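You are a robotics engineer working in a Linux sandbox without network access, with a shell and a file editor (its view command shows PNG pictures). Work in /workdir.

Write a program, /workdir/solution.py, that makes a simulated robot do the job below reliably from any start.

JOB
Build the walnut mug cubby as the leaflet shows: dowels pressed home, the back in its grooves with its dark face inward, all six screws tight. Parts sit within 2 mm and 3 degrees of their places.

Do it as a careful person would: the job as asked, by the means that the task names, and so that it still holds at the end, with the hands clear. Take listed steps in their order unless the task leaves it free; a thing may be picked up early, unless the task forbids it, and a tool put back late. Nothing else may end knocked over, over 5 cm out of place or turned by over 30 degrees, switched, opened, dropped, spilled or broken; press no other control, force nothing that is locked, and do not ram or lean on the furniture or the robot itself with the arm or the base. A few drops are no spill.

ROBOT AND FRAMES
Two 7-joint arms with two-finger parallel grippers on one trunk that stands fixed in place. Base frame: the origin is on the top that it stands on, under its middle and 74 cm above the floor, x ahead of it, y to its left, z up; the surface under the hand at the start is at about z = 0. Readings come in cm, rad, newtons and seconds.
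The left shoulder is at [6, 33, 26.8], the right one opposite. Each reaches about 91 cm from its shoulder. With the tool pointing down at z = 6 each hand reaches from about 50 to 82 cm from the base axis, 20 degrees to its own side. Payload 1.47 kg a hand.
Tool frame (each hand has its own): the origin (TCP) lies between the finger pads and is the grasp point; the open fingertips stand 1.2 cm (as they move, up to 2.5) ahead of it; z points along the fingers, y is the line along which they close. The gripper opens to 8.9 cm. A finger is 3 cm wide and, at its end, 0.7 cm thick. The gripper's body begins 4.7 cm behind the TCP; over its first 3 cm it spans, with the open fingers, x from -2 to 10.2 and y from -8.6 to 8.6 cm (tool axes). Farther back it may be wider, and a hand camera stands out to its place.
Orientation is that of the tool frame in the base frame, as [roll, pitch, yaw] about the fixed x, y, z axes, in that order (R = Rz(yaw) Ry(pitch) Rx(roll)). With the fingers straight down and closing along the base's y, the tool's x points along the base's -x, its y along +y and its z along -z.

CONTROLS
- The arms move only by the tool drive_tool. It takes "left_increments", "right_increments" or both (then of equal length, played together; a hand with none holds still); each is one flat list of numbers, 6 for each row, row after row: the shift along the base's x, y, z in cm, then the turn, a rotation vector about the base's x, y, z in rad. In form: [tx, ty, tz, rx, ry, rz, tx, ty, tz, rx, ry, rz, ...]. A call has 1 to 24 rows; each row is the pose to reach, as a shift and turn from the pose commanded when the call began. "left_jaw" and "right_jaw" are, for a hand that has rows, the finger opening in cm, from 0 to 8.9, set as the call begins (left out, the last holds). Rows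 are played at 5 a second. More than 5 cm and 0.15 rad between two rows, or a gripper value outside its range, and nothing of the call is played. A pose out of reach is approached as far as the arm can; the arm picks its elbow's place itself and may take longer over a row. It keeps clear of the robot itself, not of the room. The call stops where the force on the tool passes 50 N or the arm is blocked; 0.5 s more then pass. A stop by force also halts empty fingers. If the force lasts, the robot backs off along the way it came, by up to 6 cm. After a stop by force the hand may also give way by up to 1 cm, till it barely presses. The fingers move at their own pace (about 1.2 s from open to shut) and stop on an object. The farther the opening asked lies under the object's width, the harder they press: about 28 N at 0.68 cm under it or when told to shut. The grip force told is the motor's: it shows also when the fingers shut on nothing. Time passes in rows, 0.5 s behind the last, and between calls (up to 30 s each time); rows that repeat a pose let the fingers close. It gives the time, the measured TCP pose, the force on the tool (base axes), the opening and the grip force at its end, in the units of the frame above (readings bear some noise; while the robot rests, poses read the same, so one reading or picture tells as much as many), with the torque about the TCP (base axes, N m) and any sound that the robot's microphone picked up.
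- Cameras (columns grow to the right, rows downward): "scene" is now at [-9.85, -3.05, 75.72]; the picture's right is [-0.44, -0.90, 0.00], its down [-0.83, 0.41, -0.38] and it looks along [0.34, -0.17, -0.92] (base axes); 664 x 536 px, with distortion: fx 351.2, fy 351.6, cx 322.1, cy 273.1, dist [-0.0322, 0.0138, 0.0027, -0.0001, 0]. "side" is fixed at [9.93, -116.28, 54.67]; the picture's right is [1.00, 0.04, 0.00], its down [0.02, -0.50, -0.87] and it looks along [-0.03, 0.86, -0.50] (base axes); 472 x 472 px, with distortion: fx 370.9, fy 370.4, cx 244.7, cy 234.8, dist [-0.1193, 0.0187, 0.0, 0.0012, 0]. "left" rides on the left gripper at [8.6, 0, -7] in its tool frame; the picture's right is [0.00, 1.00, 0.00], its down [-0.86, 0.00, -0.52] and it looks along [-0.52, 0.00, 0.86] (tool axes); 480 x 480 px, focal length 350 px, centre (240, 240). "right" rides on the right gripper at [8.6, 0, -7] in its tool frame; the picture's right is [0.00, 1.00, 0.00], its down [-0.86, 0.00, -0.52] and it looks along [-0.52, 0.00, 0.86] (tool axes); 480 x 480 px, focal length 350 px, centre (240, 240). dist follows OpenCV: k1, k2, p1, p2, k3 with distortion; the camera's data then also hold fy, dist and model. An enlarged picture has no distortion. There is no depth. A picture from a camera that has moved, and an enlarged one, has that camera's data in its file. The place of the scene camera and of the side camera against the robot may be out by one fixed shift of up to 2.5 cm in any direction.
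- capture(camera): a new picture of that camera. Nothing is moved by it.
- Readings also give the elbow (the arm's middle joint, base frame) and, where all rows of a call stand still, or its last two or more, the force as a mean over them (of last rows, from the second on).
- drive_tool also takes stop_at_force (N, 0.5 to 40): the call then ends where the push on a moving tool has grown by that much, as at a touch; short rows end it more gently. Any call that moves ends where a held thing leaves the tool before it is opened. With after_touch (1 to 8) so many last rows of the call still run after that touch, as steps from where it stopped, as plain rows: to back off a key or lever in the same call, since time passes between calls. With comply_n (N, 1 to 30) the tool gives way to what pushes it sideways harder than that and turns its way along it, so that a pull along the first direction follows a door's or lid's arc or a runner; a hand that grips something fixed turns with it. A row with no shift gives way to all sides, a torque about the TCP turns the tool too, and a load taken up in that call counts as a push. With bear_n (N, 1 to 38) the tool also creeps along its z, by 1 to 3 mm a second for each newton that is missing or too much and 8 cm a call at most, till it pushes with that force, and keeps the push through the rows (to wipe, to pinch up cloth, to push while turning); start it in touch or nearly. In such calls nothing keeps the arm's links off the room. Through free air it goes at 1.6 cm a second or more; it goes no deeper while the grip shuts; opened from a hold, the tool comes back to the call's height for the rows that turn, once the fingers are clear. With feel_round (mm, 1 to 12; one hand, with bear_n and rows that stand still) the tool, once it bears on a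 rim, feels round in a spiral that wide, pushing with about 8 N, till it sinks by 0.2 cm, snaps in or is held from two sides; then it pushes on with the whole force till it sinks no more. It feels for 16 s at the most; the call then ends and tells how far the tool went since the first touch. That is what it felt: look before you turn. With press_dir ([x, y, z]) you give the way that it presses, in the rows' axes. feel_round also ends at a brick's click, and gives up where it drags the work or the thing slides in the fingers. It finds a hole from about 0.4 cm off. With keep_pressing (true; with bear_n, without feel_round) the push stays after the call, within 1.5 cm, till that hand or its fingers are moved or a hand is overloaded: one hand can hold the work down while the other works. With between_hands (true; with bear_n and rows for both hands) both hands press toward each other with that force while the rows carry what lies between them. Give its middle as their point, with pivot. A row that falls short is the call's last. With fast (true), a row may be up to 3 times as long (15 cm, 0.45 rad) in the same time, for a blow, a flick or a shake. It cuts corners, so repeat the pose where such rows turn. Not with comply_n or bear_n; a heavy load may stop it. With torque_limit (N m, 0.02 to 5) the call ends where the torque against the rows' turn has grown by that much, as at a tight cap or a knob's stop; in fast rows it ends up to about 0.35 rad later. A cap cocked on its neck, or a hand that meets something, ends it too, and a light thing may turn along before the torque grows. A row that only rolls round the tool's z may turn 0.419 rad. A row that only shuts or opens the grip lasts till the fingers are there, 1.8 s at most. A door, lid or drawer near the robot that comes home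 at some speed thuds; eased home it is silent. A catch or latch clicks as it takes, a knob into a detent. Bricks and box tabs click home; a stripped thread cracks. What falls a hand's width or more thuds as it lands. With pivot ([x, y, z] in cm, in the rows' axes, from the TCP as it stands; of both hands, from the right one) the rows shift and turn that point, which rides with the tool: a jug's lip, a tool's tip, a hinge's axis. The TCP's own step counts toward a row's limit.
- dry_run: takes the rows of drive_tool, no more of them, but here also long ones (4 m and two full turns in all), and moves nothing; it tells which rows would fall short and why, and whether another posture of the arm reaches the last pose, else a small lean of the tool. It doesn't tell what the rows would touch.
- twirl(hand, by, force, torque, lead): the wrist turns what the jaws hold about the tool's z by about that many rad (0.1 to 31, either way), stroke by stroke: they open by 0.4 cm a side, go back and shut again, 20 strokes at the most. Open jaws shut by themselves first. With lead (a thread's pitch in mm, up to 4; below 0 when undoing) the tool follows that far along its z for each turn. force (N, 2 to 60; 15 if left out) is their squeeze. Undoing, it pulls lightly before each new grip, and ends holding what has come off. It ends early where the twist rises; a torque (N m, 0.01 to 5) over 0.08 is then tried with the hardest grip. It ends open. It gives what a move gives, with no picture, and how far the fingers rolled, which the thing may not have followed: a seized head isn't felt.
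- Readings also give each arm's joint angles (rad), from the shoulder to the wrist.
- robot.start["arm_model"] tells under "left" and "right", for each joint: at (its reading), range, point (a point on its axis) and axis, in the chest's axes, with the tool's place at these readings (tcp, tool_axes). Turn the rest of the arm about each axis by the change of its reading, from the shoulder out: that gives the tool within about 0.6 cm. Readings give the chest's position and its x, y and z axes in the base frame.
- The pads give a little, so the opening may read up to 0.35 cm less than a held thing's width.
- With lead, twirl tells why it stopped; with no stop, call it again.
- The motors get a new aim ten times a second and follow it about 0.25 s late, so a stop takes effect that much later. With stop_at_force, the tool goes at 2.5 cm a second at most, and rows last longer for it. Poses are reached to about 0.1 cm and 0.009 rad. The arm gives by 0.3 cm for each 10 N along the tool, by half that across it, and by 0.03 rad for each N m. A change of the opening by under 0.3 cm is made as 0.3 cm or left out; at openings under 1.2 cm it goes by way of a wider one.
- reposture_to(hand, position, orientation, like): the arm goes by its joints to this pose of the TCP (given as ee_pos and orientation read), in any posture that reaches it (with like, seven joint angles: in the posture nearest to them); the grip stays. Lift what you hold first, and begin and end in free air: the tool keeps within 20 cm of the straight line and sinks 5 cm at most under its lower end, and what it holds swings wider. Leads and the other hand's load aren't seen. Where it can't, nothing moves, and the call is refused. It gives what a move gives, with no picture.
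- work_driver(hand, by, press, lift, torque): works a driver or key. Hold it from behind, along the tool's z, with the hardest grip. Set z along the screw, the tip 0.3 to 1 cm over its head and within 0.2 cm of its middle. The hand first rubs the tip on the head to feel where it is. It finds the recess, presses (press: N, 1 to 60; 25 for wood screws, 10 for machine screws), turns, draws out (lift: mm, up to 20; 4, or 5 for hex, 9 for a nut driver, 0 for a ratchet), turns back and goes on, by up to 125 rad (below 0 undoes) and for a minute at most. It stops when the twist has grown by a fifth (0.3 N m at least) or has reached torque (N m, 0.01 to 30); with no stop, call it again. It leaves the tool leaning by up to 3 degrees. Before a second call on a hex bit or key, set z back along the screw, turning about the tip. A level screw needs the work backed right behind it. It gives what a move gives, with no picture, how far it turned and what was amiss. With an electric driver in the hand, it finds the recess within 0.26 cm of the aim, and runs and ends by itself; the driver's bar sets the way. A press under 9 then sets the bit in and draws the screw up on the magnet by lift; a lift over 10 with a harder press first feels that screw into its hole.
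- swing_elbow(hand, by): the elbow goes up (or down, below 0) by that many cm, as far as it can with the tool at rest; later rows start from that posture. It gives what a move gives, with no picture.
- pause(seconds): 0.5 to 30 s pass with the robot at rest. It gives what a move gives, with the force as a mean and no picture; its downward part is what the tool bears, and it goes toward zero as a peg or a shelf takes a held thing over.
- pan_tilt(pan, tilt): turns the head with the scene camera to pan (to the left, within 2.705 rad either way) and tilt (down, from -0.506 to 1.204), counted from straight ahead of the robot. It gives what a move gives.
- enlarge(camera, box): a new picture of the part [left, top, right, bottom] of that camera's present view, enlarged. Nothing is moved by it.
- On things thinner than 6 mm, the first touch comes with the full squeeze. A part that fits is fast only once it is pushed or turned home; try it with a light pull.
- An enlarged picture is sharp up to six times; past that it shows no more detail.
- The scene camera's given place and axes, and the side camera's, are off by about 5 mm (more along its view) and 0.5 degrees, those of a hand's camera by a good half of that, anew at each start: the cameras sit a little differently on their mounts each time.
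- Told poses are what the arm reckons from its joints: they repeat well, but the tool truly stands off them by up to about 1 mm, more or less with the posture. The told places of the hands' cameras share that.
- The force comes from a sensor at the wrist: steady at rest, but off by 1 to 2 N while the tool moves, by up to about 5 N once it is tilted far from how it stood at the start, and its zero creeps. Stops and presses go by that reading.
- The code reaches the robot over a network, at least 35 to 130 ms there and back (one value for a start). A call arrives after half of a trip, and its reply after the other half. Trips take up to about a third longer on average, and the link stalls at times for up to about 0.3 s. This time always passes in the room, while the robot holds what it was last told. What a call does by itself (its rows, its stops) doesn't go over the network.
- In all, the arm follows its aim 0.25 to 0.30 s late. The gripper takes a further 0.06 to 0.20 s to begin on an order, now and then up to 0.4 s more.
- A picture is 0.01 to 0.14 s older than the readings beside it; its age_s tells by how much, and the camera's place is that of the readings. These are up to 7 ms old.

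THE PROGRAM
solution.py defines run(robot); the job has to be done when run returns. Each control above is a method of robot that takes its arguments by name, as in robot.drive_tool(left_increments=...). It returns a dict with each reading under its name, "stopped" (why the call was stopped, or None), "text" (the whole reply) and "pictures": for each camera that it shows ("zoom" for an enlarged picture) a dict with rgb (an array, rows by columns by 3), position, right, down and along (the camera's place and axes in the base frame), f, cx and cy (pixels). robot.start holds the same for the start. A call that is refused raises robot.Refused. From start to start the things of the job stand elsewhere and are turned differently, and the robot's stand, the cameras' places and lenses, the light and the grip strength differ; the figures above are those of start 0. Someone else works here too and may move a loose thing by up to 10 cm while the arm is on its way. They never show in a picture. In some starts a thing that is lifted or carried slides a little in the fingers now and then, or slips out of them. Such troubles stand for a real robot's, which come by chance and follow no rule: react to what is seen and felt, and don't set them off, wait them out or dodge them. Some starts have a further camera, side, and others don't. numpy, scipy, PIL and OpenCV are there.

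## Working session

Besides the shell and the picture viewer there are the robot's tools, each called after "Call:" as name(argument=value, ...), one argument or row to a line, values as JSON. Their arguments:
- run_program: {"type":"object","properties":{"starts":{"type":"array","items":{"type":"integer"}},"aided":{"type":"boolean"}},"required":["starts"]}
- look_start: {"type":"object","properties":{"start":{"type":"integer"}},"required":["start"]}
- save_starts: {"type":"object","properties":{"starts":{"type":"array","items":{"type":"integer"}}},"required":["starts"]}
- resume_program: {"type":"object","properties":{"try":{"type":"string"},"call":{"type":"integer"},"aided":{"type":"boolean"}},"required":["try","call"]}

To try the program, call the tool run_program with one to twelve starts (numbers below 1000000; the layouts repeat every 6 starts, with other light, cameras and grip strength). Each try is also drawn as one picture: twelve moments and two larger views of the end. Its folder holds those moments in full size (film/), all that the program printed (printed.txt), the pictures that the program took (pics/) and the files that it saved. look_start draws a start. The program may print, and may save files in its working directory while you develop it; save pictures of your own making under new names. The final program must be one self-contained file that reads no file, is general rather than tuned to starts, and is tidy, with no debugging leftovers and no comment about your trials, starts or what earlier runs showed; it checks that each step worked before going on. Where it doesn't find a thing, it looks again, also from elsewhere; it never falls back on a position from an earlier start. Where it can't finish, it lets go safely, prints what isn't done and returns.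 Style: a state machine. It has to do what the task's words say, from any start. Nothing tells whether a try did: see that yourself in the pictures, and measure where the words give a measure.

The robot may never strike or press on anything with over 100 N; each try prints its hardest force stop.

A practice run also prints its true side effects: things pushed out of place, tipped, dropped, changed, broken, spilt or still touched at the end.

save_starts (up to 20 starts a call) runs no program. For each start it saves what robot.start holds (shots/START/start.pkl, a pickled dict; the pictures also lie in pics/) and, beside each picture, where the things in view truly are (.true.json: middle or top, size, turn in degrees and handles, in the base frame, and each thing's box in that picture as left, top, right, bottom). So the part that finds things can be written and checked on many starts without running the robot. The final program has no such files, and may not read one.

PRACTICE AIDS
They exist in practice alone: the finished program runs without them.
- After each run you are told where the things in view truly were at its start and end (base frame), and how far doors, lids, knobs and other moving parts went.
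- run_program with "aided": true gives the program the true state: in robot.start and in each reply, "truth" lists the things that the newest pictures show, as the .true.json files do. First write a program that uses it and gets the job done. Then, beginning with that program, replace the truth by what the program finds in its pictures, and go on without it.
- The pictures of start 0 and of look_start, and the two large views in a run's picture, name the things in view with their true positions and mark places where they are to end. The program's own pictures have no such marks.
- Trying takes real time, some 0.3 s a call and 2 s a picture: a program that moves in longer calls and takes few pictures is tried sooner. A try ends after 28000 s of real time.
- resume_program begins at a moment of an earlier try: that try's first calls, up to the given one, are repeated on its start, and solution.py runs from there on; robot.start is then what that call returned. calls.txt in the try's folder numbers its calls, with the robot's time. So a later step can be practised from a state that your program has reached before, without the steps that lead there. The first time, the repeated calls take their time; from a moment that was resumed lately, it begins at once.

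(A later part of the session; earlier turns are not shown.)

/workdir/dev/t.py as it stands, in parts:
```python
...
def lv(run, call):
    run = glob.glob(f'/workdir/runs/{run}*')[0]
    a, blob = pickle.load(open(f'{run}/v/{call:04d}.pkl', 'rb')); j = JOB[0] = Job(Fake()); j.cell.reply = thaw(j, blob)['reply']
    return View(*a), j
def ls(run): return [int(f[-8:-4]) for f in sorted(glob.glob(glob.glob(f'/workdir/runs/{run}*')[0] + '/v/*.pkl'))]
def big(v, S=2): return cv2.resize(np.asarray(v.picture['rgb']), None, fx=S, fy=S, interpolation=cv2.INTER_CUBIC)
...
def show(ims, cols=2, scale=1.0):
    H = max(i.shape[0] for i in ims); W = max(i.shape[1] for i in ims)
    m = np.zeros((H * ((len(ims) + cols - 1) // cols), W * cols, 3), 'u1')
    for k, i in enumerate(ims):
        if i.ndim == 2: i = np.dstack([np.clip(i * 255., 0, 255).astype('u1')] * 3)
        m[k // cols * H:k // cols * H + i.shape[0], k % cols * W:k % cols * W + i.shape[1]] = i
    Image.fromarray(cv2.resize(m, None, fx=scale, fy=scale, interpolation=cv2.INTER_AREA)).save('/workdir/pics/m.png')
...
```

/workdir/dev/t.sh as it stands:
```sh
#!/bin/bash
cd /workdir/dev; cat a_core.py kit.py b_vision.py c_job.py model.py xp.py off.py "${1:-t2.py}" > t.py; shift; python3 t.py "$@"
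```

```bash
cd /workdir/dev; cat b_vision.py c_job.py
```

```text
# ---------------------------------------------------------------- seeing

class View:
    """A picture of a hand's camera, with the camera's pose and the tool's. Colours count from the table's."""

    def __init__(self, picture, camera_error, table_colour, opening):
        axes = nearest_rotation(np.c_[picture["right"], picture["down"], picture["along"]])
        self.picture, self.told = picture, pose(picture["position"], axes)
        self.T, self.tool = self.told @ camera_error, self.told @ inverse(MOUNT)
        self.f, self.centre = picture["f"], np.array([picture["cx"], picture["cy"]], float)
        self.rgb = cv2.GaussianBlur(np.asarray(picture["rgb"], np.float32), (0, 0), 0.8)
        self.size = np.array(self.rgb.shape[1::-1])
        colour = self.rgb / table_colour * np.mean(table_colour) + 12
        self.grey = colour.mean(2)
        self.red, self.yellow = np.moveaxis(np.log(colour[..., :2] / colour[..., 1:]), 2, 0)
        self.unwooden = 2.5 * (colour[..., 1] - colour[..., 0])
        reach = TIP - 1.3 * (opening / WIDE_OPEN) ** 2
        self.fingers = [(self.tool @ pose((0, s * (opening / 2 + 0.8), reach - 4)), (1.8, 0.95, 4.2)) for s in (-1, 1)]

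    def pixels(self, in_camera):
        return self.centre + self.f * in_camera[..., :2] / np.maximum(in_camera[..., 2:], 0.1)

    def project(self, points):
        return self.pixels(apply(inverse(self.T), points))

    def inside(self, pixels, border=3):
        return ((pixels > border) & (pixels < self.size - 1 - border)).all(-1)

    def at_height(self, pixels, z):
        rays = np.concatenate([(pixels - self.centre) / self.f, np.ones(np.shape(pixels)[:-1] + (1,))], -1)
        rays = rays @ self.T[:3, :3].T
        return self.T[:3, 3] + rays * ((z - self.T[2, 3]) / np.minimum(rays[..., 2], -1e-3))[..., None]

    def sees(self, points, boxes=()):
        """Which points lie in the picture and are hidden neither by the fingers nor by these boxes."""
        seen = self.inside(self.project(points))
        for T, half in [*self.fingers, *boxes]:
            eye = apply(inverse(T), self.T[:3, 3])
            ray = apply(inverse(T), points) - eye + 1e-9
            a, b = (np.negative(half) - eye) / ray, (np.array(half) - eye) / ray
            enter, leave = np.minimum(a, b).max(-1), np.maximum(a, b).min(-1)
            seen &= ~((enter < leave) & (leave > 0) & ((1 - enter) * np.linalg.norm(ray, axis=-1) > 0.25))
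        return seen


def table_colour(views):
    """The commonest colour in the middle of the table."""
    points = np.mgrid[0:60, -36:36, 0:1].reshape(3, -1).T.astype(float)
    colours = np.concatenate([view.rgb[tuple(view.project(points[view.sees(points)]).astype(int).T[::-1])]
                              for view in views])
    colours = np.log(colours + 1)
    middle = np.median(colours, 0)
    for spread in (0.3, 0.15, 0.08):
        off = colours - middle
        middle = colours[np.abs(off - 0.7 * off.mean(1, keepdims=True)).max(1) < spread].mean(0)
    return np.exp(middle)


def corners(T, half):
    return apply(T, np.mgrid[-1:2:2, -1:2:2, -1:2:2].reshape(3, -1).T * half)


def is_wood(view):
    return view.red > 0.1


def is_pale_wood(view):
    return (view.red > 0.08) & (view.yellow > 0.08) & (view.grey > 0.4 * np.percentile(view.grey, 70))


def is_yellow(view):
    return view.yellow > 0.65


def is_not_table(view):
    return np.hypot(cv2.blur(view.red, (5, 5)), cv2.blur(view.yellow, (5, 5))) > 0.04


# For each thing: its colour, the bounds of x and y, the turns and the spacing to try, and the least score to accept.
SEARCH = {"rack": (is_wood, (10, -90), (50, 90), range(-36, 37, 12), 5.0, 0.65),
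          "cubby": (is_wood, (10, -70), (50, 70), (-30, 0, 30), 4.0, 0.7),
          "driver": (is_yellow, (0, -95), (60, 95), (0,), 2.5, 0.35),
          "block": (is_wood, (0, -95), (60, 95), range(-60, 91, 30), 2.5, 0.55),
          "stand": (is_pale_wood, (-3, -95), (50, 95), range(-60, 91, 30), 2.5, 0.6),
          "leaflet": (is_not_table, (38, -60), (72, 60), (-20, 0, 20), 6.0, 0.3)}


class Silhouettes:
    """Finds where on the table a thing stands by laying its shape over the patches of its colour."""

    SHRINK = 3

    def __init__(self, views, colour, solids, hiders=()):
        self.views, self.solids = views, [np.array(solid, float) for solid in solids]
        self.middle = np.concatenate(self.solids).mean(0)
        self.masks = [cv2.resize(colour(view).astype(np.float32), tuple(view.size // self.SHRINK),
                                 interpolation=cv2.INTER_AREA) for view in views]
        self.clear = [1 - self.draw(view, [corners(*box) for box in (*view.fingers, *hiders)]) for view in views]

    def draw(self, view, solids):
        canvas = np.zeros(view.size[::-1] // self.SHRINK, np.uint8)
        for solid in solids:
            outline = cv2.convexHull(np.clip((view.project(solid) / self.SHRINK - 0.5) * 8, -3e4, 3e4).astype(np.int32))
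            cv2.fillConvexPoly(canvas, outline, 1, shift=3)
        return canvas

    def score(self, place):
        """The share of the colour inside the shape, less its share in a band around it."""
        T, sums = flat(*place), np.zeros(4)
        solids = [apply(T, solid) for solid in self.solids]
        for view, mask, clear in zip(self.views, self.masks, self.clear):
            if view.inside(view.project(apply(T, self.middle)), -0.25 * view.size[0]):
                shape = self.draw(view, solids)
                band = (cv2.dilate(shape, np.ones((7, 7))) - shape) & clear
                shape &= clear
                sums += [cv2.mean(mask, shape)[0] * shape.sum(), shape.sum(), cv2.mean(mask, band)[0] * band.sum(), band.sum()]
        return sums[0] / (sums[1] + 15) - (sums[2] + 10) / (sums[3] + 20)

    def find(self, low, high, yaws, spacing):
        """The best pose with x and y between these bounds, and its score."""
        grid = np.mgrid[low[0]:high[0]:spacing, low[1]:high[1]:spacing, 0:1].reshape(3, -1).T
        probes = grid + (0, 0, self.middle[2])
        hits, misses = np.zeros((2, len(grid)))
        for view, mask in zip(self.views, self.masks):
            seen = view.sees(probes)
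            on = sample(cv2.dilate(mask, np.ones((3, 3))), view.project(probes) / self.SHRINK) > 0.5
            hits, misses = hits + (seen & on), misses + (seen & ~on)
        places = [(x, y, yaw) for x, y, _ in grid[hits > 2 * misses] for yaw in yaws]
        if not places:
            return None, 0.0
        best = [self.climb(np.array(place), spacing / 2) for place in sorted(places, key=self.score)[-3:]]
        score, place = max(best, key=lambda found: found[0])
        return flat(*place), score

    def climb(self, place, step):
        score, size = self.score(place), np.linalg.norm(np.ptp(np.concatenate(self.solids), axis=0)[:2]) / 2
        while step > 0.15:
            tries = place + step * np.mgrid[-1:2, -1:2, -1:2].reshape(3, -1).T * (1, 1, 1 / size)
            scores = [self.score(p) for p in tries]
            if max(scores) > score:
                score, place = max(scores), tries[int(np.argmax(scores))]
            else:
                step /= 2
        return score, place


def sample(image, pixels):
    return ndimage.map_coordinates(image, [pixels[..., 1] - 0.5, pixels[..., 0] - 0.5], order=1, mode="nearest")


RING = 16


def box_outline(T, half, eye, spacing=0.4):
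    """Rows (point, direction, way out) along the edges of a box that bound it as seen from the eye."""
    facing = apply(inverse(T), eye)
    rows = [np.zeros((0, 3, 3))]
    for axis in range(3):
        a, b = (axis + 1) % 3, (axis + 2) % 3
        reach = max(half[axis] - 0.3, 0)
        for sa, sb in ((1, 1), (1, -1), (-1, 1), (-1, -1)):
            first, second = sa * facing[a] > half[a], sb * facing[b] > half[b]
            if first != second:
                edge = np.zeros((int(2 * reach / spacing) + 1, 3, 3))
                edge[:, 0, axis], edge[:, 1, axis] = np.linspace(-reach, reach, len(edge)), 1
                edge[:, 0, a], edge[:, 0, b] = sa * half[a], sb * half[b]
                edge[:, 2, a], edge[:, 2, b] = sa * second, sb * first
                rows.append(edge)
    rows = np.concatenate(rows) @ T[:3, :3].T
    rows[:, 0] += T[:3, 3]
    return rows


def ring_outline(centres, radius):
    """The same for level circles."""
    angles = np.linspace(0, 2 * np.pi, RING, endpoint=False)
    out = np.c_[np.cos(angles), np.sin(angles), 0 * angles]
    rows = [np.stack([c + radius * out, np.cross(Z, out), out], 1) for c in np.reshape(centres, (-1, 3))]
    return np.concatenate([np.zeros((0, 3, 3)), *rows])


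class Sighting:
    """The edges of one rigid thing in one view: the outline of its boxes, or else its round spots.

    `place` gives the thing's pose from the numbers that are sought. The image is lower inside the edges."""

    def __init__(self, view, place, boxes=(), hiders=(), rings=None, image=None, camera=None, contrast=8.0):
        self.view, self.place, self.boxes, self.hiders, self.rings = view, place, boxes, hiders, rings
        self.image = image if image is not None else view.unwooden if rings is None else view.grey
        self.camera = camera or (lambda numbers: view.T)
        self.contrast = contrast

    def in_camera(self, numbers, points):
        return apply(inverse(self.camera(numbers)) @ self.place(numbers), points)

    def search(self, numbers, reach):
        """Looks for each edge point within `reach` cm across the edge."""
        view, T = self.view, self.place(numbers)
        eye = apply(inverse(T), view.T[:3, 3])
        rows = np.concatenate([box_outline(B, half, eye) for B, half in self.boxes]) if self.rings is None else self.rings
        seen = view.sees(apply(T, rows[:, 0]), [*self.hiders, *((T @ B, half) for B, half in self.boxes)])
        if self.rings is not None:
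            seen, reach = np.repeat(seen.reshape(-1, RING).all(1), RING), min(reach, 0.5)
        rows = rows[seen]
        points = self.in_camera(numbers, rows[:, 0])
        pixels = view.pixels(points)
        along, out = (view.pixels(self.in_camera(numbers, rows[:, 0] + 0.05 * rows[:, k])) - pixels for k in (1, 2))
        along /= np.linalg.norm(along, axis=1, keepdims=True) + 1e-9
        normal = along[:, ::-1] * (1, -1)
        normal *= np.sign((normal * out).sum(1))[:, None]
        scale = points[:, 2] / view.f
        span = int(np.clip(reach / np.median(scale), 2, 70)) + 2 if len(rows) else 2
        offsets = np.arange(-span, span + 1)
        grid = pixels[:, None] + offsets[:, None] * normal[:, None]
        profile = np.mean([sample(self.image, grid + s * along[:, None]) for s in (-1.5, 0, 1.5)], 0)
        rise = ndimage.gaussian_filter1d(profile, 0.8, axis=1, order=1, mode="nearest") * view.inside(grid, 1)
        peaks = (rise[:, 1:-1] >= rise[:, :-2]) & (rise[:, 1:-1] > rise[:, 2:])
        best = 1 + np.argmax(peaks * rise[:, 1:-1] * (1 - 0.4 * np.abs(offsets[1:-1]) / span), 1)
        before, top, after = (rise[np.arange(len(rows)), best + k] for k in (-1, 0, 1))
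        found = (top > self.contrast / 4) & (top >= np.maximum(before, after)) & (top > before + after - top)
        offset = offsets[best] + 0.5 * (before - after) / np.minimum(before - 2 * top + after, -1e-9)
        if self.rings is not None and len(rows):
            swell = np.median((offset * scale).reshape(-1, 2, RING // 2).mean(1), 1)
            offset -= np.repeat(np.clip(swell, -0.08, 0.08), RING) / scale
        self.expected, self.points = len(rows), rows[found, 0]
        self.normal, self.scale = normal[found], scale[found]
        self.target = (pixels + offset[:, None] * normal)[found]

    def misfit(self, numbers):
        """How far, in cm, each edge point that was found lies from the model."""
        pixels = self.view.pixels(self.in_camera(numbers, self.points))
        return ((pixels - self.target) * self.normal).sum(1) * self.scale

    def support(self, numbers, tolerance=0.05):
        close = np.abs(self.misfit(numbers)) < np.maximum(tolerance, 0.8 * self.scale)
        return close.sum() / max(self.expected, 1)


class Fit:
    """The numbers that lay the models of some sightings best onto their pictures."""

    def __init__(self, sightings, spread, reach, start=None):
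        spread = np.array(spread, float)
        prior = np.zeros(len(spread)) if start is None else np.array(start, float)
        numbers = prior
        for reach in [*np.geomspace(reach, 0.12, int(np.log(reach / 0.12) / 0.5) + 2), 0.1]:
            for sighting in sightings:
                sighting.search(numbers, reach)
            for _ in range(4):
                misfit = self.misfit(sightings, numbers)
                noise = np.maximum(reach / 6, 0.35 * np.concatenate([s.scale for s in sightings]))
                weight = 1 / (noise * (1 + (misfit / noise) ** 2))
                J = np.stack([self.misfit(sightings, numbers + 1e-3 * d) - misfit for d in np.diag(spread)], 1) * 1e3
                J *= 0.3 * weight[:, None]
                information = J.T @ J + np.eye(len(spread))
                step = np.linalg.solve(information, J.T @ (0.3 * weight * misfit) + (numbers - prior) / spread)
                numbers = numbers - step * spread
        self.numbers = numbers
        self.doubt = np.sqrt(np.diag(np.linalg.inv(information))) * spread
        self.supports = [s.support(numbers) for s in sightings]
        self.support = np.average(self.supports, weights=[s.expected + 1e-9 for s in sightings])

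    @staticmethod
    def misfit(sightings, numbers):
        return np.concatenate([s.misfit(numbers) for s in sightings])



# ---------------------------------------------------------------- the job

class Job:
    """What is known of the things on the table, and the steps that build the cubby."""

    def __init__(self, robot):
        self.cell = Cell(robot)
        self.main, self.far = self.cell.hands
        self.place = {}
        self.racked = list(SLOT)
        self.built = ["bottom"]

    # the things on the table

    def shapes(self, thing):
        """The boxes that a thing consists of, in its own frame."""
        if thing == "rack":
            return RACK_BASE + [(in_rack(part), HALF[part]) for part in self.racked]
        if thing == "cubby":
            return [(pose(PLACE[part]), HALF[part]) for part in self.built]
        return {"stand": [STAND], "block": [BLOCK], "driver": [DRIVER], "leaflet": LEAFLET_STEPS}[thing]

    def boxes(self, *things):
        return [(self.place[thing] @ T, half) for thing in things if thing in self.place for T, half in self.shapes(thing)]

    def note(self, thing, T=None):
        """Keeps where a thing stands, for the arms to stay clear of it."""
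        self.place[thing] = T = self.place[thing] if T is None else T
        extra = {"stand": [STAND_PINS], "block": [BLOCK_TOOLS]}.get(thing, [])
        self.cell.boxes[thing] = self.boxes(thing) + [(T @ B, half) for B, half in extra]

    def search(self, thing, views, near=None, within=13.0):
        """Looks for a thing's shape in the views, all over the table or near a point; tells whether it is there."""
        colour, low, high, yaws, spacing, least = SEARCH[thing]
        if near is not None:
            low, high = near[:2] - within, near[:2] + within
        solids = [LEAFLET] if thing == "leaflet" else [corners(*box) for box in self.shapes(thing)]
        hiders = self.boxes(*(other for other in ("rack", "driver") if other != thing))
        hiders += self.boxes("block") if thing == "stand" else []
        T, score = Silhouettes(views, colour, solids, hiders).find(low, high, rad(yaws), spacing)
        log("search", thing, T, score)
        if score > least:
            self.note(thing, T)
        return score > least

    def survey(self):
        """Both hands look over the whole table from above."""
        cell = self.cell
        left, right = cell.hands
        cell.boxes["unseen"] = [(pose((45, 0, 13.5)), (30, 100, 13.5))]
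        for hand in cell.hands:
            hand.jaw(WIDE_OPEN)
            hand.follow([shifted(hand.T, max(40 - hand.T[2, 3], 0) * Z)], 4.5)
        pictures = {left: [], right: []}
        for x, step in ((30, 0), (38, 14), (24, -14)):
            for hand, y in ((left, 66), (right, -2), (right, -34), (right, -66), (left, 34)):
                y = np.clip(y + step, -70, 70)
                hand.travel(viewpoint((x, y, 60), (x, y, 0), X))
                pictures[hand].append(hand.look().picture)
            for hand in cell.hands:
                hand.table_colour = table_colour([hand.view(picture) for picture in pictures[hand]])
            views = [hand.view(picture) for hand in cell.hands for picture in pictures[hand]]
            for thing in SEARCH:
                if thing not in self.place and (thing != "block" or "driver" in self.place):
                    self.search(thing, views, self.place["driver"][:3, 3] if thing == "block" else None, 8.0)
            if len(self.place) == len(SEARCH):
                break
        else:
            raise Trouble("not found: " + ", ".join(thing for thing in SEARCH if thing not in self.place))
        del cell.boxes["unseen"]
        self.main, self.far = (left, right) if self.place["cubby"][1, 3] > 0 else (right, left)
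        self.park(self.far)

    def park(self, hand):
        hand.travel(aimed(hand.base + (24, 8 * hand.side, 48), -Z, X))

    # the cubby

    def bottom_sightings(self, view, camera=None):
        """The bottom's outline and its free holes; the numbers are its shift and turn on the table."""
        T, hiders = self.place["cubby"], self.boxes("rack", "block")
        holes = [hole for part in HOLES if part not in self.built for hole in HOLES[part]]
        return [Sighting(view, lambda n: T @ flat(*n[:3]), self.shapes("cubby")[:1], hiders, rings, camera=camera)
                for rings in (None, ring_outline(holes, HOLE_RADIUS))]

    def overlook(self, hand, thing, height):
        middle = self.place[thing][:3, 3]
        hand.travel(viewpoint((max(middle[0], 26), middle[1], height), middle, X))
        return hand.look()

    def find_bottom(self):
        view = self.overlook(self.main, "cubby", 48)
        if not self.search("cubby", [view], self.place["cubby"][:3, 3]):
            raise Trouble("the bottom is not to be seen")
        fit = Fit(self.bottom_sightings(view), (0.5, 0.5, 0.03), 0.8)
        self.note("cubby", self.place["cubby"] @ flat(*fit.numbers))
        log("bottom", self.place["cubby"], fit.support)

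    def building_site(self):
        """Where both arms can work on the cubby and nothing stands in its way."""
        side, others = self.main.side, self.boxes("rack", "block", "stand", "leaflet")
        rim = np.array([(x, y, 1) for x in np.linspace(-7.5, 7.5, 5) for y in np.linspace(-17, 17, 9)])

        def cost(T):
            gap = min(box_distance(apply(T, rim), B, half).min() for B, half in others)
            return np.hypot(T[0, 3] - 28.5, (T[1, 3] - 24 * side) / 1.5) + 2 * max(4.5 - gap, 0)

        return min((flat(x, y * side, rad(4) * side) for x in np.arange(25, 30, 0.5) for y in range(19, 30)), key=cost)

    def square_up(self):
        """Slides the bottom to the building site under the shut fingertips."""
        hand, site = self.main, self.building_site()
        for _ in range(12):
            self.find_bottom()
            T = self.place["cubby"]
            spots = np.array([(0, 0, THICK), (0, 11, THICK), (0, -11, THICK)])
            misses = np.linalg.norm(apply(site, spots) - apply(T, spots), axis=1)
            if misses.max() < 1.1:
                return
            spot = spots[0] if misses[0] > 2.0 else spots[np.argmax(misses)]
            start, goal = apply(T, spot), apply(site, spot)
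            lean = 0.35 * unit((hand.base - start) * (1, 1, 0))
            press = aimed(start + 0.6 * Z, lean - Z, -lean) @ pose((0, 0, -TIP))
            hand.travel(shifted(press, 4 * Z), press, shifted(press, goal - start))
            hand.jaw(0)
            hand.line(shifted(press, Z))
            if not hand.touch(shifted(press, -0.9 * Z), 4):
                hand.line(shifted(press, 5 * Z))
                continue
            hand.drive([hand.aim] * 4 + between(hand.aim, shifted(hand.aim, goal - start), 0.6, 0.1)[:20],
                       bear_n=14, press_dir=floats(-Z))
            hand.line(shifted(hand.T, 6 * Z))
            hand.jaw(WIDE_OPEN)
        raise Trouble("the bottom doesn't come to lie where it can be worked on")

    def calibrate(self):
        """Finds how the main hand's camera sits on its mount, from looks at the bottom from several sides."""
        hand, T = self.main, self.place["cubby"]
        views = []
        for eye, up in (((0, 0, 36), X), ((13, 0, 30), X), ((3, 17, 30), Y), ((3, -17, 30), -Y)):
            hand.travel(viewpoint(apply(T, eye), apply(T, (0, 0, THICK)), up))
            views.append(hand.look())
        sightings = [sighting for view in views
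                     for sighting in self.bottom_sightings(view, lambda n, v=view: v.told @ moved(np.eye(4), n[3:]))]
        fit = Fit(sightings, (1, 1, 0.05, 0.3, 0.3, 0.3, 0.006, 0.006, 0.006), 1.0)
        log("calibration", fit.numbers, fit.supports, fit.doubt)
        if fit.support < 0.5:
            raise Trouble("the looks at the bottom don't agree")
        hand.camera_error = moved(np.eye(4), fit.numbers[3:])
        self.note("cubby", T @ flat(*fit.numbers[:3]))
```

```bash
cd /workdir/dev; cat xp.py off.py model.py mont.py; ls /workdir/runs
```

```text
import pickle, time, os, traceback
from PIL import Image
np.set_printoptions(precision=3, suppress=True, linewidth=200)
CALLS = [0]; LOG = []; JOB = [None]
class Rob:
    def __init__(s, r): s.r = r; s.start = dict(r.start); s.start.setdefault('arm_model', MODEL); s.Refused = r.Refused
    def __getattr__(s, n):
        def f(**k):
            try: r = getattr(s.r, n)(**k)
            except s.r.Refused as e:
                log('REFUSED', n, e); raise
            CALLS[0] += 1
            if r.get('sound') or r.get('heard'): log('SOUND', r.get('sound'), r.get('heard'))
            return r
        return f
def fmt(v):
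    if isinstance(v, np.ndarray) and v.shape == (4, 4):
        if abs(v[2, 2] - 1) < 1e-9: return '(%.2f %.2f %.2f | %.2f)' % (*v[:3, 3], np.degrees(yaw_of(v)))
        return '(%.2f %.2f %.2f | %.2f %.2f %.2f)' % (*v[:3, 3], *np.degrees(turn_vector(v[:3, :3])))
    if isinstance(v, (float, np.floating)): return '%.3g' % v
    if isinstance(v, (list, tuple)) and v and isinstance(v[0], (float, np.floating)): return str(np.array(v))
    return str(v)
def log(*a):
    line = '[%d %.0f] ' % (CALLS[0], JOB[0].cell.reply.get('clock', 0) if JOB[0] else 0) + ' '.join(fmt(v) for v in a)
    with open('log.txt', 'a') as f: f.write(line + '\n')
def say(h, tag=''):
    r = h.cell.reply; n = h.name
    log(tag, 'p', h.T[:3, 3], 'F', r[n + '_wrist_force'], 'M', r[n + '_ft_torque'], 'open', r[n + '_opening'], r[n + '_grasp_force'], {k: str(v)[:300 if k != 'stopped' else 70] for k, v in r.items() if not k.startswith(('left', 'right', 'chest', 'head', 'text', 'truth', 'pictures', 'stopped in', 'stops so', 'clock')) and v})
def shot(c, cam, name, at=None, size=None):
    r = c.call('capture', camera=cam); p = r['pictures'][cam]
    if at is not None:
        v = np.array(at) - p['position']; d = v @ p['along']
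        u, w = p['cx'] + p['f'] * (v @ p['right']) / d, p['cy'] + p['f'] * (v @ p['down']) / d; s = size * p['f'] / d / 2
        H, W = p['rgb'].shape[:2]; s = min(s, min(H, W) / 2 - 1); u = np.clip(u, s, W - s); w = np.clip(w, s, H - s)
        r = c.call('enlarge', camera=cam, box=[int(u - s), int(w - s), int(u + s), int(w + s)]); p = r['pictures']['zoom']
    Image.fromarray(p['rgb']).save(name + '.png')
    return r
def tr(r, name, near=None, d=3):
    for t in r.get('truth', []):
        if name in t['name'] and (near is None or np.linalg.norm(np.array(t['centre']) - near) < d): log('   truth', t['name'], t['centre'], t.get('yaw'), t.get('tilt'), t.get('foot_top_z'))
_look = Hand.look
def _lk(s, *a, **k):
    v = _look(s, *a, **k); os.makedirs('v', exist_ok=True); v.call = CALLS[0]
    pickle.dump(((v.picture, s.camera_error, s.table_colour, s.opening), freeze(JOB[0])), open('v/%04d.pkl' % CALLS[0], 'wb')); return v
Hand.look = _lk
_sweep = Hand.sweep
def _sw(s, goal):
    r = _sweep(s, goal)
    if not r: log('sweep', s.name, r, 'want', goal.round(2), 'got', s.q.round(2), s.cell.reply.get('stopped'))
    return r
Hand.sweep = _sw
def freeze(j):
    d = {k: v for k, v in j.__dict__.items() if k not in ('cell', 'main', 'far')}
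    return pickle.dumps(dict(job=d, main=j.main.name, boxes=j.cell.boxes, calls=CALLS[0], reply={k: v for k, v in j.cell.reply.items() if k != 'pictures'},
        hands=[{k: v for k, v in h.__dict__.items() if k not in ('cell', 'arm')} for h in j.cell.hands]))
def thaw(j, blob):
    d = pickle.loads(blob); j.__dict__.update(d['job']); j.cell.boxes = d['boxes']; CALLS[0] = d['calls']
    for h, v in zip(j.cell.hands, d['hands']): h.__dict__.update(v)
    j.main, j.far = j.cell.hands if d['main'] == 'left' else j.cell.hands[::-1]
    return d
def keep(j, name):
    log('KEEP', name); open('state_%s.pkl' % name, 'wb').write(freeze(j))
def begin(robot, state=None):
    j = JOB[0] = Job(Rob(robot))
    if state: thaw(j, open('/workdir/runs/' + state, 'rb').read())
    return j

import glob, sys
class Fake:
    class Refused(Exception): pass
    def __init__(s, n=1): s.start = pickle.load(open(f'/workdir/shots/{n}/start.pkl', 'rb'))
def log(*a): print(' '.join(fmt(v) for v in a))
def lv(run, call):
    run = glob.glob(f'/workdir/runs/{run}*')[0]
    a, blob = pickle.load(open(f'{run}/v/{call:04d}.pkl', 'rb')); j = JOB[0] = Job(Fake()); j.cell.reply = thaw(j, blob)['reply']
    return View(*a), j
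def ls(run): return [int(f[-8:-4]) for f in sorted(glob.glob(glob.glob(f'/workdir/runs/{run}*')[0] + '/v/*.pkl'))]
def big(v, S=2): return cv2.resize(np.asarray(v.picture['rgb']), None, fx=S, fy=S, interpolation=cv2.INTER_CUBIC)
def draw(sightings, numbers, S=2):
    ims = {}
    for s in sightings:
        im = ims.setdefault(id(s.view), big(s.view, S))
        ok = np.abs(s.misfit(numbers)) < np.maximum(.05, .8 * s.scale)
        for p, o in zip(s.view.pixels(s.in_camera(numbers, s.points)), ok):
            cv2.circle(im, tuple(int(v) for v in p * S), 1, (0, 255, 0) if o else (255, 0, 0), -1)
    return list(ims.values())
def wire(im, v, boxes, S=2, col=(0, 255, 255)):
    for T, half in boxes:
        P = v.project(corners(T, half)) * S
        for i in range(8):
            for b in (1, 2, 4):
                if not i & b: cv2.line(im, tuple(int(x * 8 - 4) for x in P[i]), tuple(int(x * 8 - 4) for x in P[i | b]), col, 1, cv2.LINE_AA, 3)
    return im
def show(ims, cols=2, scale=1.0):
    H = max(i.shape[0] for i in ims); W = max(i.shape[1] for i in ims)
    m = np.zeros((H * ((len(ims) + cols - 1) // cols), W * cols, 3), 'u1')
    for k, i in enumerate(ims):
        if i.ndim == 2: i = np.dstack([np.clip(i * 255., 0, 255).astype('u1')] * 3)
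        m[k // cols * H:k // cols * H + i.shape[0], k % cols * W:k % cols * W + i.shape[1]] = i
    Image.fromarray(cv2.resize(m, None, fx=scale, fy=scale, interpolation=cv2.INTER_AREA)).save('/workdir/pics/m.png')
MODEL = {'left': {'at': [-0.91647, -0.41783, 0.25761, 2.1197, 0.10437, 1.42733, 2.44346], 'range': [[-3.05433, 3.05433], [-2.02458, 2.05949], [-3.05433, 3.05433], [-0.05236, 3.15905], [-3.05433, 3.05433], [-1.65806, 3.10669], [-3.05433, 3.05433]], 'point': [[6.0, 33.0, 0.0], [6.0, 33.0, 0.0], [-1.24, 23.57, 26.78], [2.65, 26.44, 28.84], [30.05, 48.23, 31.61], [30.05, 48.23, 31.61], [35.89, 53.1, 21.91]], 'axis': [[0.0, 0.0, -1.0], [-0.7934, 0.6087, 0.0], [0.247, 0.3219, -0.914], [-0.6255, 0.7734, 0.1034], [-0.7603, -0.6339, 0.1421], [-0.6404, 0.7681, 0.0002], [-0.0005, -0.0007, 1.0]], 'slides': [False, False, False, False, False, False, False], 'tcp': [35.9, 53.11, 6.93], 'tool_axes': [[-1.0, 0.0031, -0.0005], [0.0031, 1.0, 0.0007], [0.0005, 0.0007, -1.0]]}, 'right': {'at': [0.74473, 0.0356, 0.08308, 1.6359, -0.00332, 1.46939, -2.31448], 'range': [[-3.05433, 3.05433], [-2.02458, 2.05949], [-3.05433, 3.05433], [-0.05236, 3.15905], [-3.05433, 3.05433], [-1.65806, 3.10669], [-3.05433, 3.05433]], 'point': [[6.0, -33.0, 0.0], [6.0, -33.0, 0.0], [6.77, -32.29, 29.29], [10.31, -28.43, 29.1], [33.9, -2.77, 33.37], [33.9, -2.77, 33.37], [39.05, 2.84, 23.68]], 'axis': [[0.0, 0.0, 1.0], [-0.6778, 0.7352, 0.0], [0.0261, 0.0241, 0.9994], [-0.7365, 0.6764, 0.003], [0.6728, 0.733, -0.1003], [-0.7367, 0.6762, -0.0003], [0.0008, 0.0004, -1.0]], 'slides': [False, False, False, False, False, False, False], 'tcp': [39.06, 2.84, 8.7], 'tool_axes': [[-1.0, -0.0012, -0.0008], [-0.0012, 1.0, 0.0004], [0.0008, 0.0004, -1.0]]}}
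import sys
from PIL import Image
cols=int(sys.argv[1]); scale=float(sys.argv[2])
ims=[Image.open(f).convert('RGB') for f in sys.argv[3:]]
ims=[i.resize((int(i.size[0]*scale),int(i.size[1]*scale)),Image.LANCZOS) for i in ims]
W=max(i.size[0] for i in ims);H=max(i.size[1] for i in ims)
m=Image.new('RGB',(cols*W,((len(ims)+cols-1)//cols)*H))
for k,i in enumerate(ims): m.paste(i,((k%cols)*W,(k//cols)*H))
m.save('/workdir/pics/m.png')
002_start2
003_start2
004_start1
005_start1
006_start1
007_start1
008_start3
009_start1
010_start1
011_start1
012_start1
013_start1
014_start1
015_start0
015_start1
015_start2
016_start0
016_start3
016_start5
017_start5
```

View /workdir/start0/pics/000_scene.png

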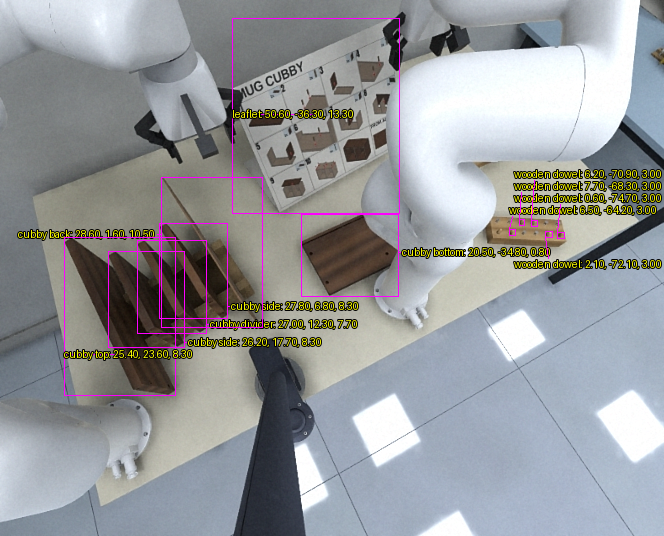

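```bash
cd /workdir/dev; cat e12.py e13.py t2.py; echo; cat ../runs/016_start5/log.txt | tail -30; ls ../shots/5 ../shots/5/pics; cat ../shots/5/pics/*side.true.json | head -c 3000
```

```text
def run(robot):
    j = begin(robot); t0 = time.time(); c = j.cell
    j.survey(); keep(j, 'survey'); j.square_up(); j.calibrate(); keep(j, 'ready')
    h = j.main; S = j.place['stand'][:3, 3]; D = j.place['driver'][:3, 3]; K = j.place['rack']
    for name, eye, at, up in (('stand', S + (10, 0, 22), S + 3 * Z, X), ('driver', D + (0, 0, 45), D + 22 * Z, X), ('driver2', D + (-12, 10, 36), D + 14 * Z, Z),
            ('rack', apply(K, (3, 0, 48)), apply(K, (0, 0, 15)), X), ('rack2', apply(K, (24, 0, 36)), apply(K, (5, 0, 10)), X), ('rack3', apply(K, (-22, -6, 36)), apply(K, (-5, 0, 10)), Z)):
        try: h.travel(viewpoint(np.array(eye), at, up)); h.look(); log('view', name)
        except Trouble as e: log(name, e)
    print('time', time.time() - t0, c.reply['clock'])
def run(robot):
    j = begin(robot, '016_start5/state_ready.pkl'); c = j.cell; h = j.main; T = j.place['cubby']
    for eye, up in (((0, 0, 36), X), ((13, 0, 30), X), ((3, 17, 30), Y), ((3, -17, 30), -Y), ((0, 0, 36), X), ((12, 0, 18), X), ((12, 12, 18), X)):
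        h.travel(viewpoint(apply(T, eye), apply(T, (0, eye[1] * (eye[2] < 20), THICK)), up))
        for k in range(3):
            v = h.look(); f = Fit(j.bottom_sightings(v), (.5, .5, .03), .4)
            log(eye, v.picture['age_s'] if 'age_s' in v.picture else None, v.told[:3, 3], f.numbers * (1, 1, 57.3), f.supports)
            c.call('pause', seconds=.5)
j = JOB[0] = Job(Fake(1)); L, R = j.cell.hands
def setq(h, q):
    T = h.arm.forward(q); r = dict(j.cell.reply); r[h.name + '_joint angles'] = q; r[h.name + '_ee_pos'] = T[:3, 3]; r[h.name + '_orientation'] = to_angles(T); r[h.name+'_opening']=2.0; j.cell.reply = r
park = np.array([0, -.5, 0, 1.8, 0, 1.6, 0.])
G1 = aimed((8.1, 0, 0), -X, Z); G2 = aimed((-1, 0, -7.65), Z, -X); G3 = aimed((1, 0, 8), -Z, X)
def ev(P, Ga, Gb, a, b):
    setq(a, park - [1, 0, 0, 0, 0, 0, 0]); setq(b, park - [1, 0, 0, 0, 0, 0, 0])
    qa, ca = a.rate([P @ Ga, P @ Ga @ pose((0, 0, -8))])
    if qa is None: return np.inf, None, None
    setq(a, qa); qb, cb = b.rate([P @ Gb @ pose((0, 0, -8)), P @ Gb])
    return ca + cb, qa, qb
def meet(c, heading):
    z = turn(rad(heading) * Z) @ X; x = turn(rad(90) * Z) @ z
    return pose(c, np.c_[x, np.cross(z, x), z])
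for name, Ga, Gb, a, b, hs in (('one', G1, G2, L, R, (30, 45, 60, 75)), ('two', G2, G3, R, L, (60, 75, 90))):
    res = []
    for x in (36, 43, 50):
        for y in (-8, 0, 8):
            for h in hs:
                c, qa, qb = ev(meet((x, y, 42), h), Ga, Gb, a, b); res.append((round(c, 2), x, y, h, qa, qb))
    res.sort(key=lambda r: r[0])
    for r in res[:6]: print(name, r[:4], r[4].round(2), r[5].round(2))

[19 31] search rack (25.47 69.22 0.00 | 16.81) 0.877
[19 31] search cubby (21.25 25.75 0.00 | -6.17) 0.931
[19 31] search driver (30.94 -14.06 0.00 | 0.00) 0.556
[19 31] search block (30.75 -10.03 0.00 | 0.00) 0.816
[19 31] search stand (14.34 -9.84 0.00 | 8.49) 0.794
[19 31] search leaflet (54.50 21.94 0.00 | -5.58) 0.703
[21 49] KEEP survey
[24 52] search cubby (21.25 26.25 0.00 | -6.17) 0.924
[24 52] bottom (21.40 26.09 0.00 | -5.82) 0.663
[36 73] search cubby (28.40 23.84 0.00 | -7.71) 0.927
[36 73] bottom (28.34 24.04 0.00 | -7.99) 0.811
[47 91] search cubby (29.84 23.79 0.00 | -3.08) 0.926
[47 91] bottom (29.89 23.72 0.00 | -3.11) 0.74
[59 110] search cubby (28.64 23.72 0.00 | 0.77) 0.928
[59 110] bottom (28.53 23.82 0.00 | 0.78) 0.615
[68 123] calibration [ 0.018 -0.35  -0.003  0.214 -0.094 -0.02  -0.003  0.003  0.001] [0.723 0.523 0.622 0.456] [0.009 0.012 0.003 0.062 0.06  0.016 0.002 0.002 0.003]
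[68 123] KEEP ready
[72 130] view stand
[74 132] view driver
[77 136] view driver2
[81 146] view rack
[83 147] view rack2
[85 151] view rack3
../shots/5:
pics
start.pkl

../shots/5/pics:
000_left.json
000_left.png
000_left.true.json
000_right.json
000_right.png
000_right.true.json
000_scene.json
000_scene.png
000_scene.true.json
000_side.json
000_side.png
000_side.true.json
{"time_s": 0.0, "things": [{"name": "cubby bottom", "centre": [21.4, 25.7, 0.8], "size": [34.0, 15.0, 1.6], "yaw": -96.0, "tilt": 180, "foot_top_z": [0.0, 1.6], "box": [198, 257, 272, 298]}, {"name": "cubby side", "centre": [24.2, 73.5, 8.3], "size": [18.3, 15.0, 1.6], "yaw": 17.0, "tilt": 90, "foot_top_z": [0.8, 15.8], "box": [116, 199, 146, 253]}, {"name": "cubby side", "centre": [27.4, 63.0, 8.3], "size": [18.3, 15.0, 1.6], "yaw": 17.0, "tilt": 90, "foot_top_z": [0.8, 15.8], "box": [145, 208, 151, 257]}, {"name": "cubby divider", "centre": [25.8, 68.2, 7.7], "size": [18.3, 13.7, 1.6], "yaw": 17.0, "tilt": 90, "foot_top_z": [0.8, 14.5], "box": [130, 207, 147, 255]}, {"name": "cubby back", "centre": [28.9, 57.9, 10.5], "size": [31.8, 19.3, 0.3], "yaw": 17.0, "tilt": 89, "foot_top_z": [0.8, 20.1], "box": [146, 197, 204, 265]}, {"name": "cubby top", "centre": [22.5, 79.3, 8.3], "size": [34.0, 15.0, 1.6], "yaw": 17.0, "tilt": 90, "foot_top_z": [0.8, 15.8], "box": [83, 194, 152, 259]}, {"name": "wooden dowel", "centre": [11.6, -2.9, 3.0], "size": [0.8, 0.8, 3.0], "yaw": -82.0, "tilt": 0, "foot_top_z": [1.5, 4.5], "box": [326, 307, 331, 315]}, {"name": "wooden dowel", "centre": [12.0, -5.9, 3.0], "size": [0.8, 0.8, 3.0], "yaw": -82.0, "tilt": 0, "foot_top_z": [1.5, 4.5], "box": [342, 310, 346, 319]}, {"name": "wooden dowel", "centre": [13.3, -14.8, 3.0], "size": [0.8, 0.8, 3.0], "yaw": -82.0, "tilt": 0, "foot_top_z":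 [1.5, 4.5], "box": [391, 320, 395, 329]}, {"name": "wooden dowel", "centre": [13.8, -17.8, 3.0], "size": [0.8, 0.8, 3.0], "yaw": -82.0, "tilt": 0, "foot_top_z": [1.5, 4.5], "box": [407, 323, 413, 333]}, {"name": "wooden dowel", "centre": [15.4, -8.4, 3.0], "size": [0.8, 0.8, 3.0], "yaw": -82.0, "tilt": 0, "foot_top_z": [1.5, 4.5], "box": [362, 308, 366, 316]}, {"name": "wooden dowel", "centre": [15.9, -11.4, 3.0], "size": [0.8, 0.8, 3.0], "yaw": -82.0, "tilt": 0, "foot_top_z": [1.5, 4.5], "box": [377, 310, 382, 319]}, {"name": "cross screwdriver", "centre": [31.0, -5.9, 10.1], "size": [3.2, 2.8, 19.0], "yaw": -90.0, "tilt": 1, "foot_top_z": [0.6, 19.6], "box": [376, 216, 392, 272]}, {"name": "electric cross screwdriver", "centre": [30.9, -14.3, 15.9], "size": [4.2, 4.2, 13.4], "yaw": -90.0, "tilt": 0, "foot_top_z": [9.2, 22.6], "box": [409, 206, 438, 271]}, {"name": "way bar (green end pushed in: it drives in; red: o", "centre": [30.4, -14.3, 10.8], "moves": "slides", "axis": [-1.0, 0.0, -0.01], "now": 0.5, "shut_open": [-0.5, 0.5], "box": [414, 262, 421, 268]}, {"name": "board holder", "centre": [25.6, 68.7, 2.0], "size": [29.0, 16.0, 4.0], "yaw": -73.0, "tilt": 0, "foot_top_z": [0.0, 4.0], "box": [108, 238, 200, 258]}]}
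```

```bash
cd /workdir/dev; cat > t2.py <<'E'
print(ls('016_start5'))
ims=[big(lv('016_start5',c)[0],1.3) for c in (72,74,77,81,83,85)]
show(ims,3,1)
E
./t.sh t2.py
```

```text
[6, 10, 13, 16, 19, 24, 36, 47, 59, 61, 64, 66, 68, 72, 74, 77, 81, 83, 85]
```

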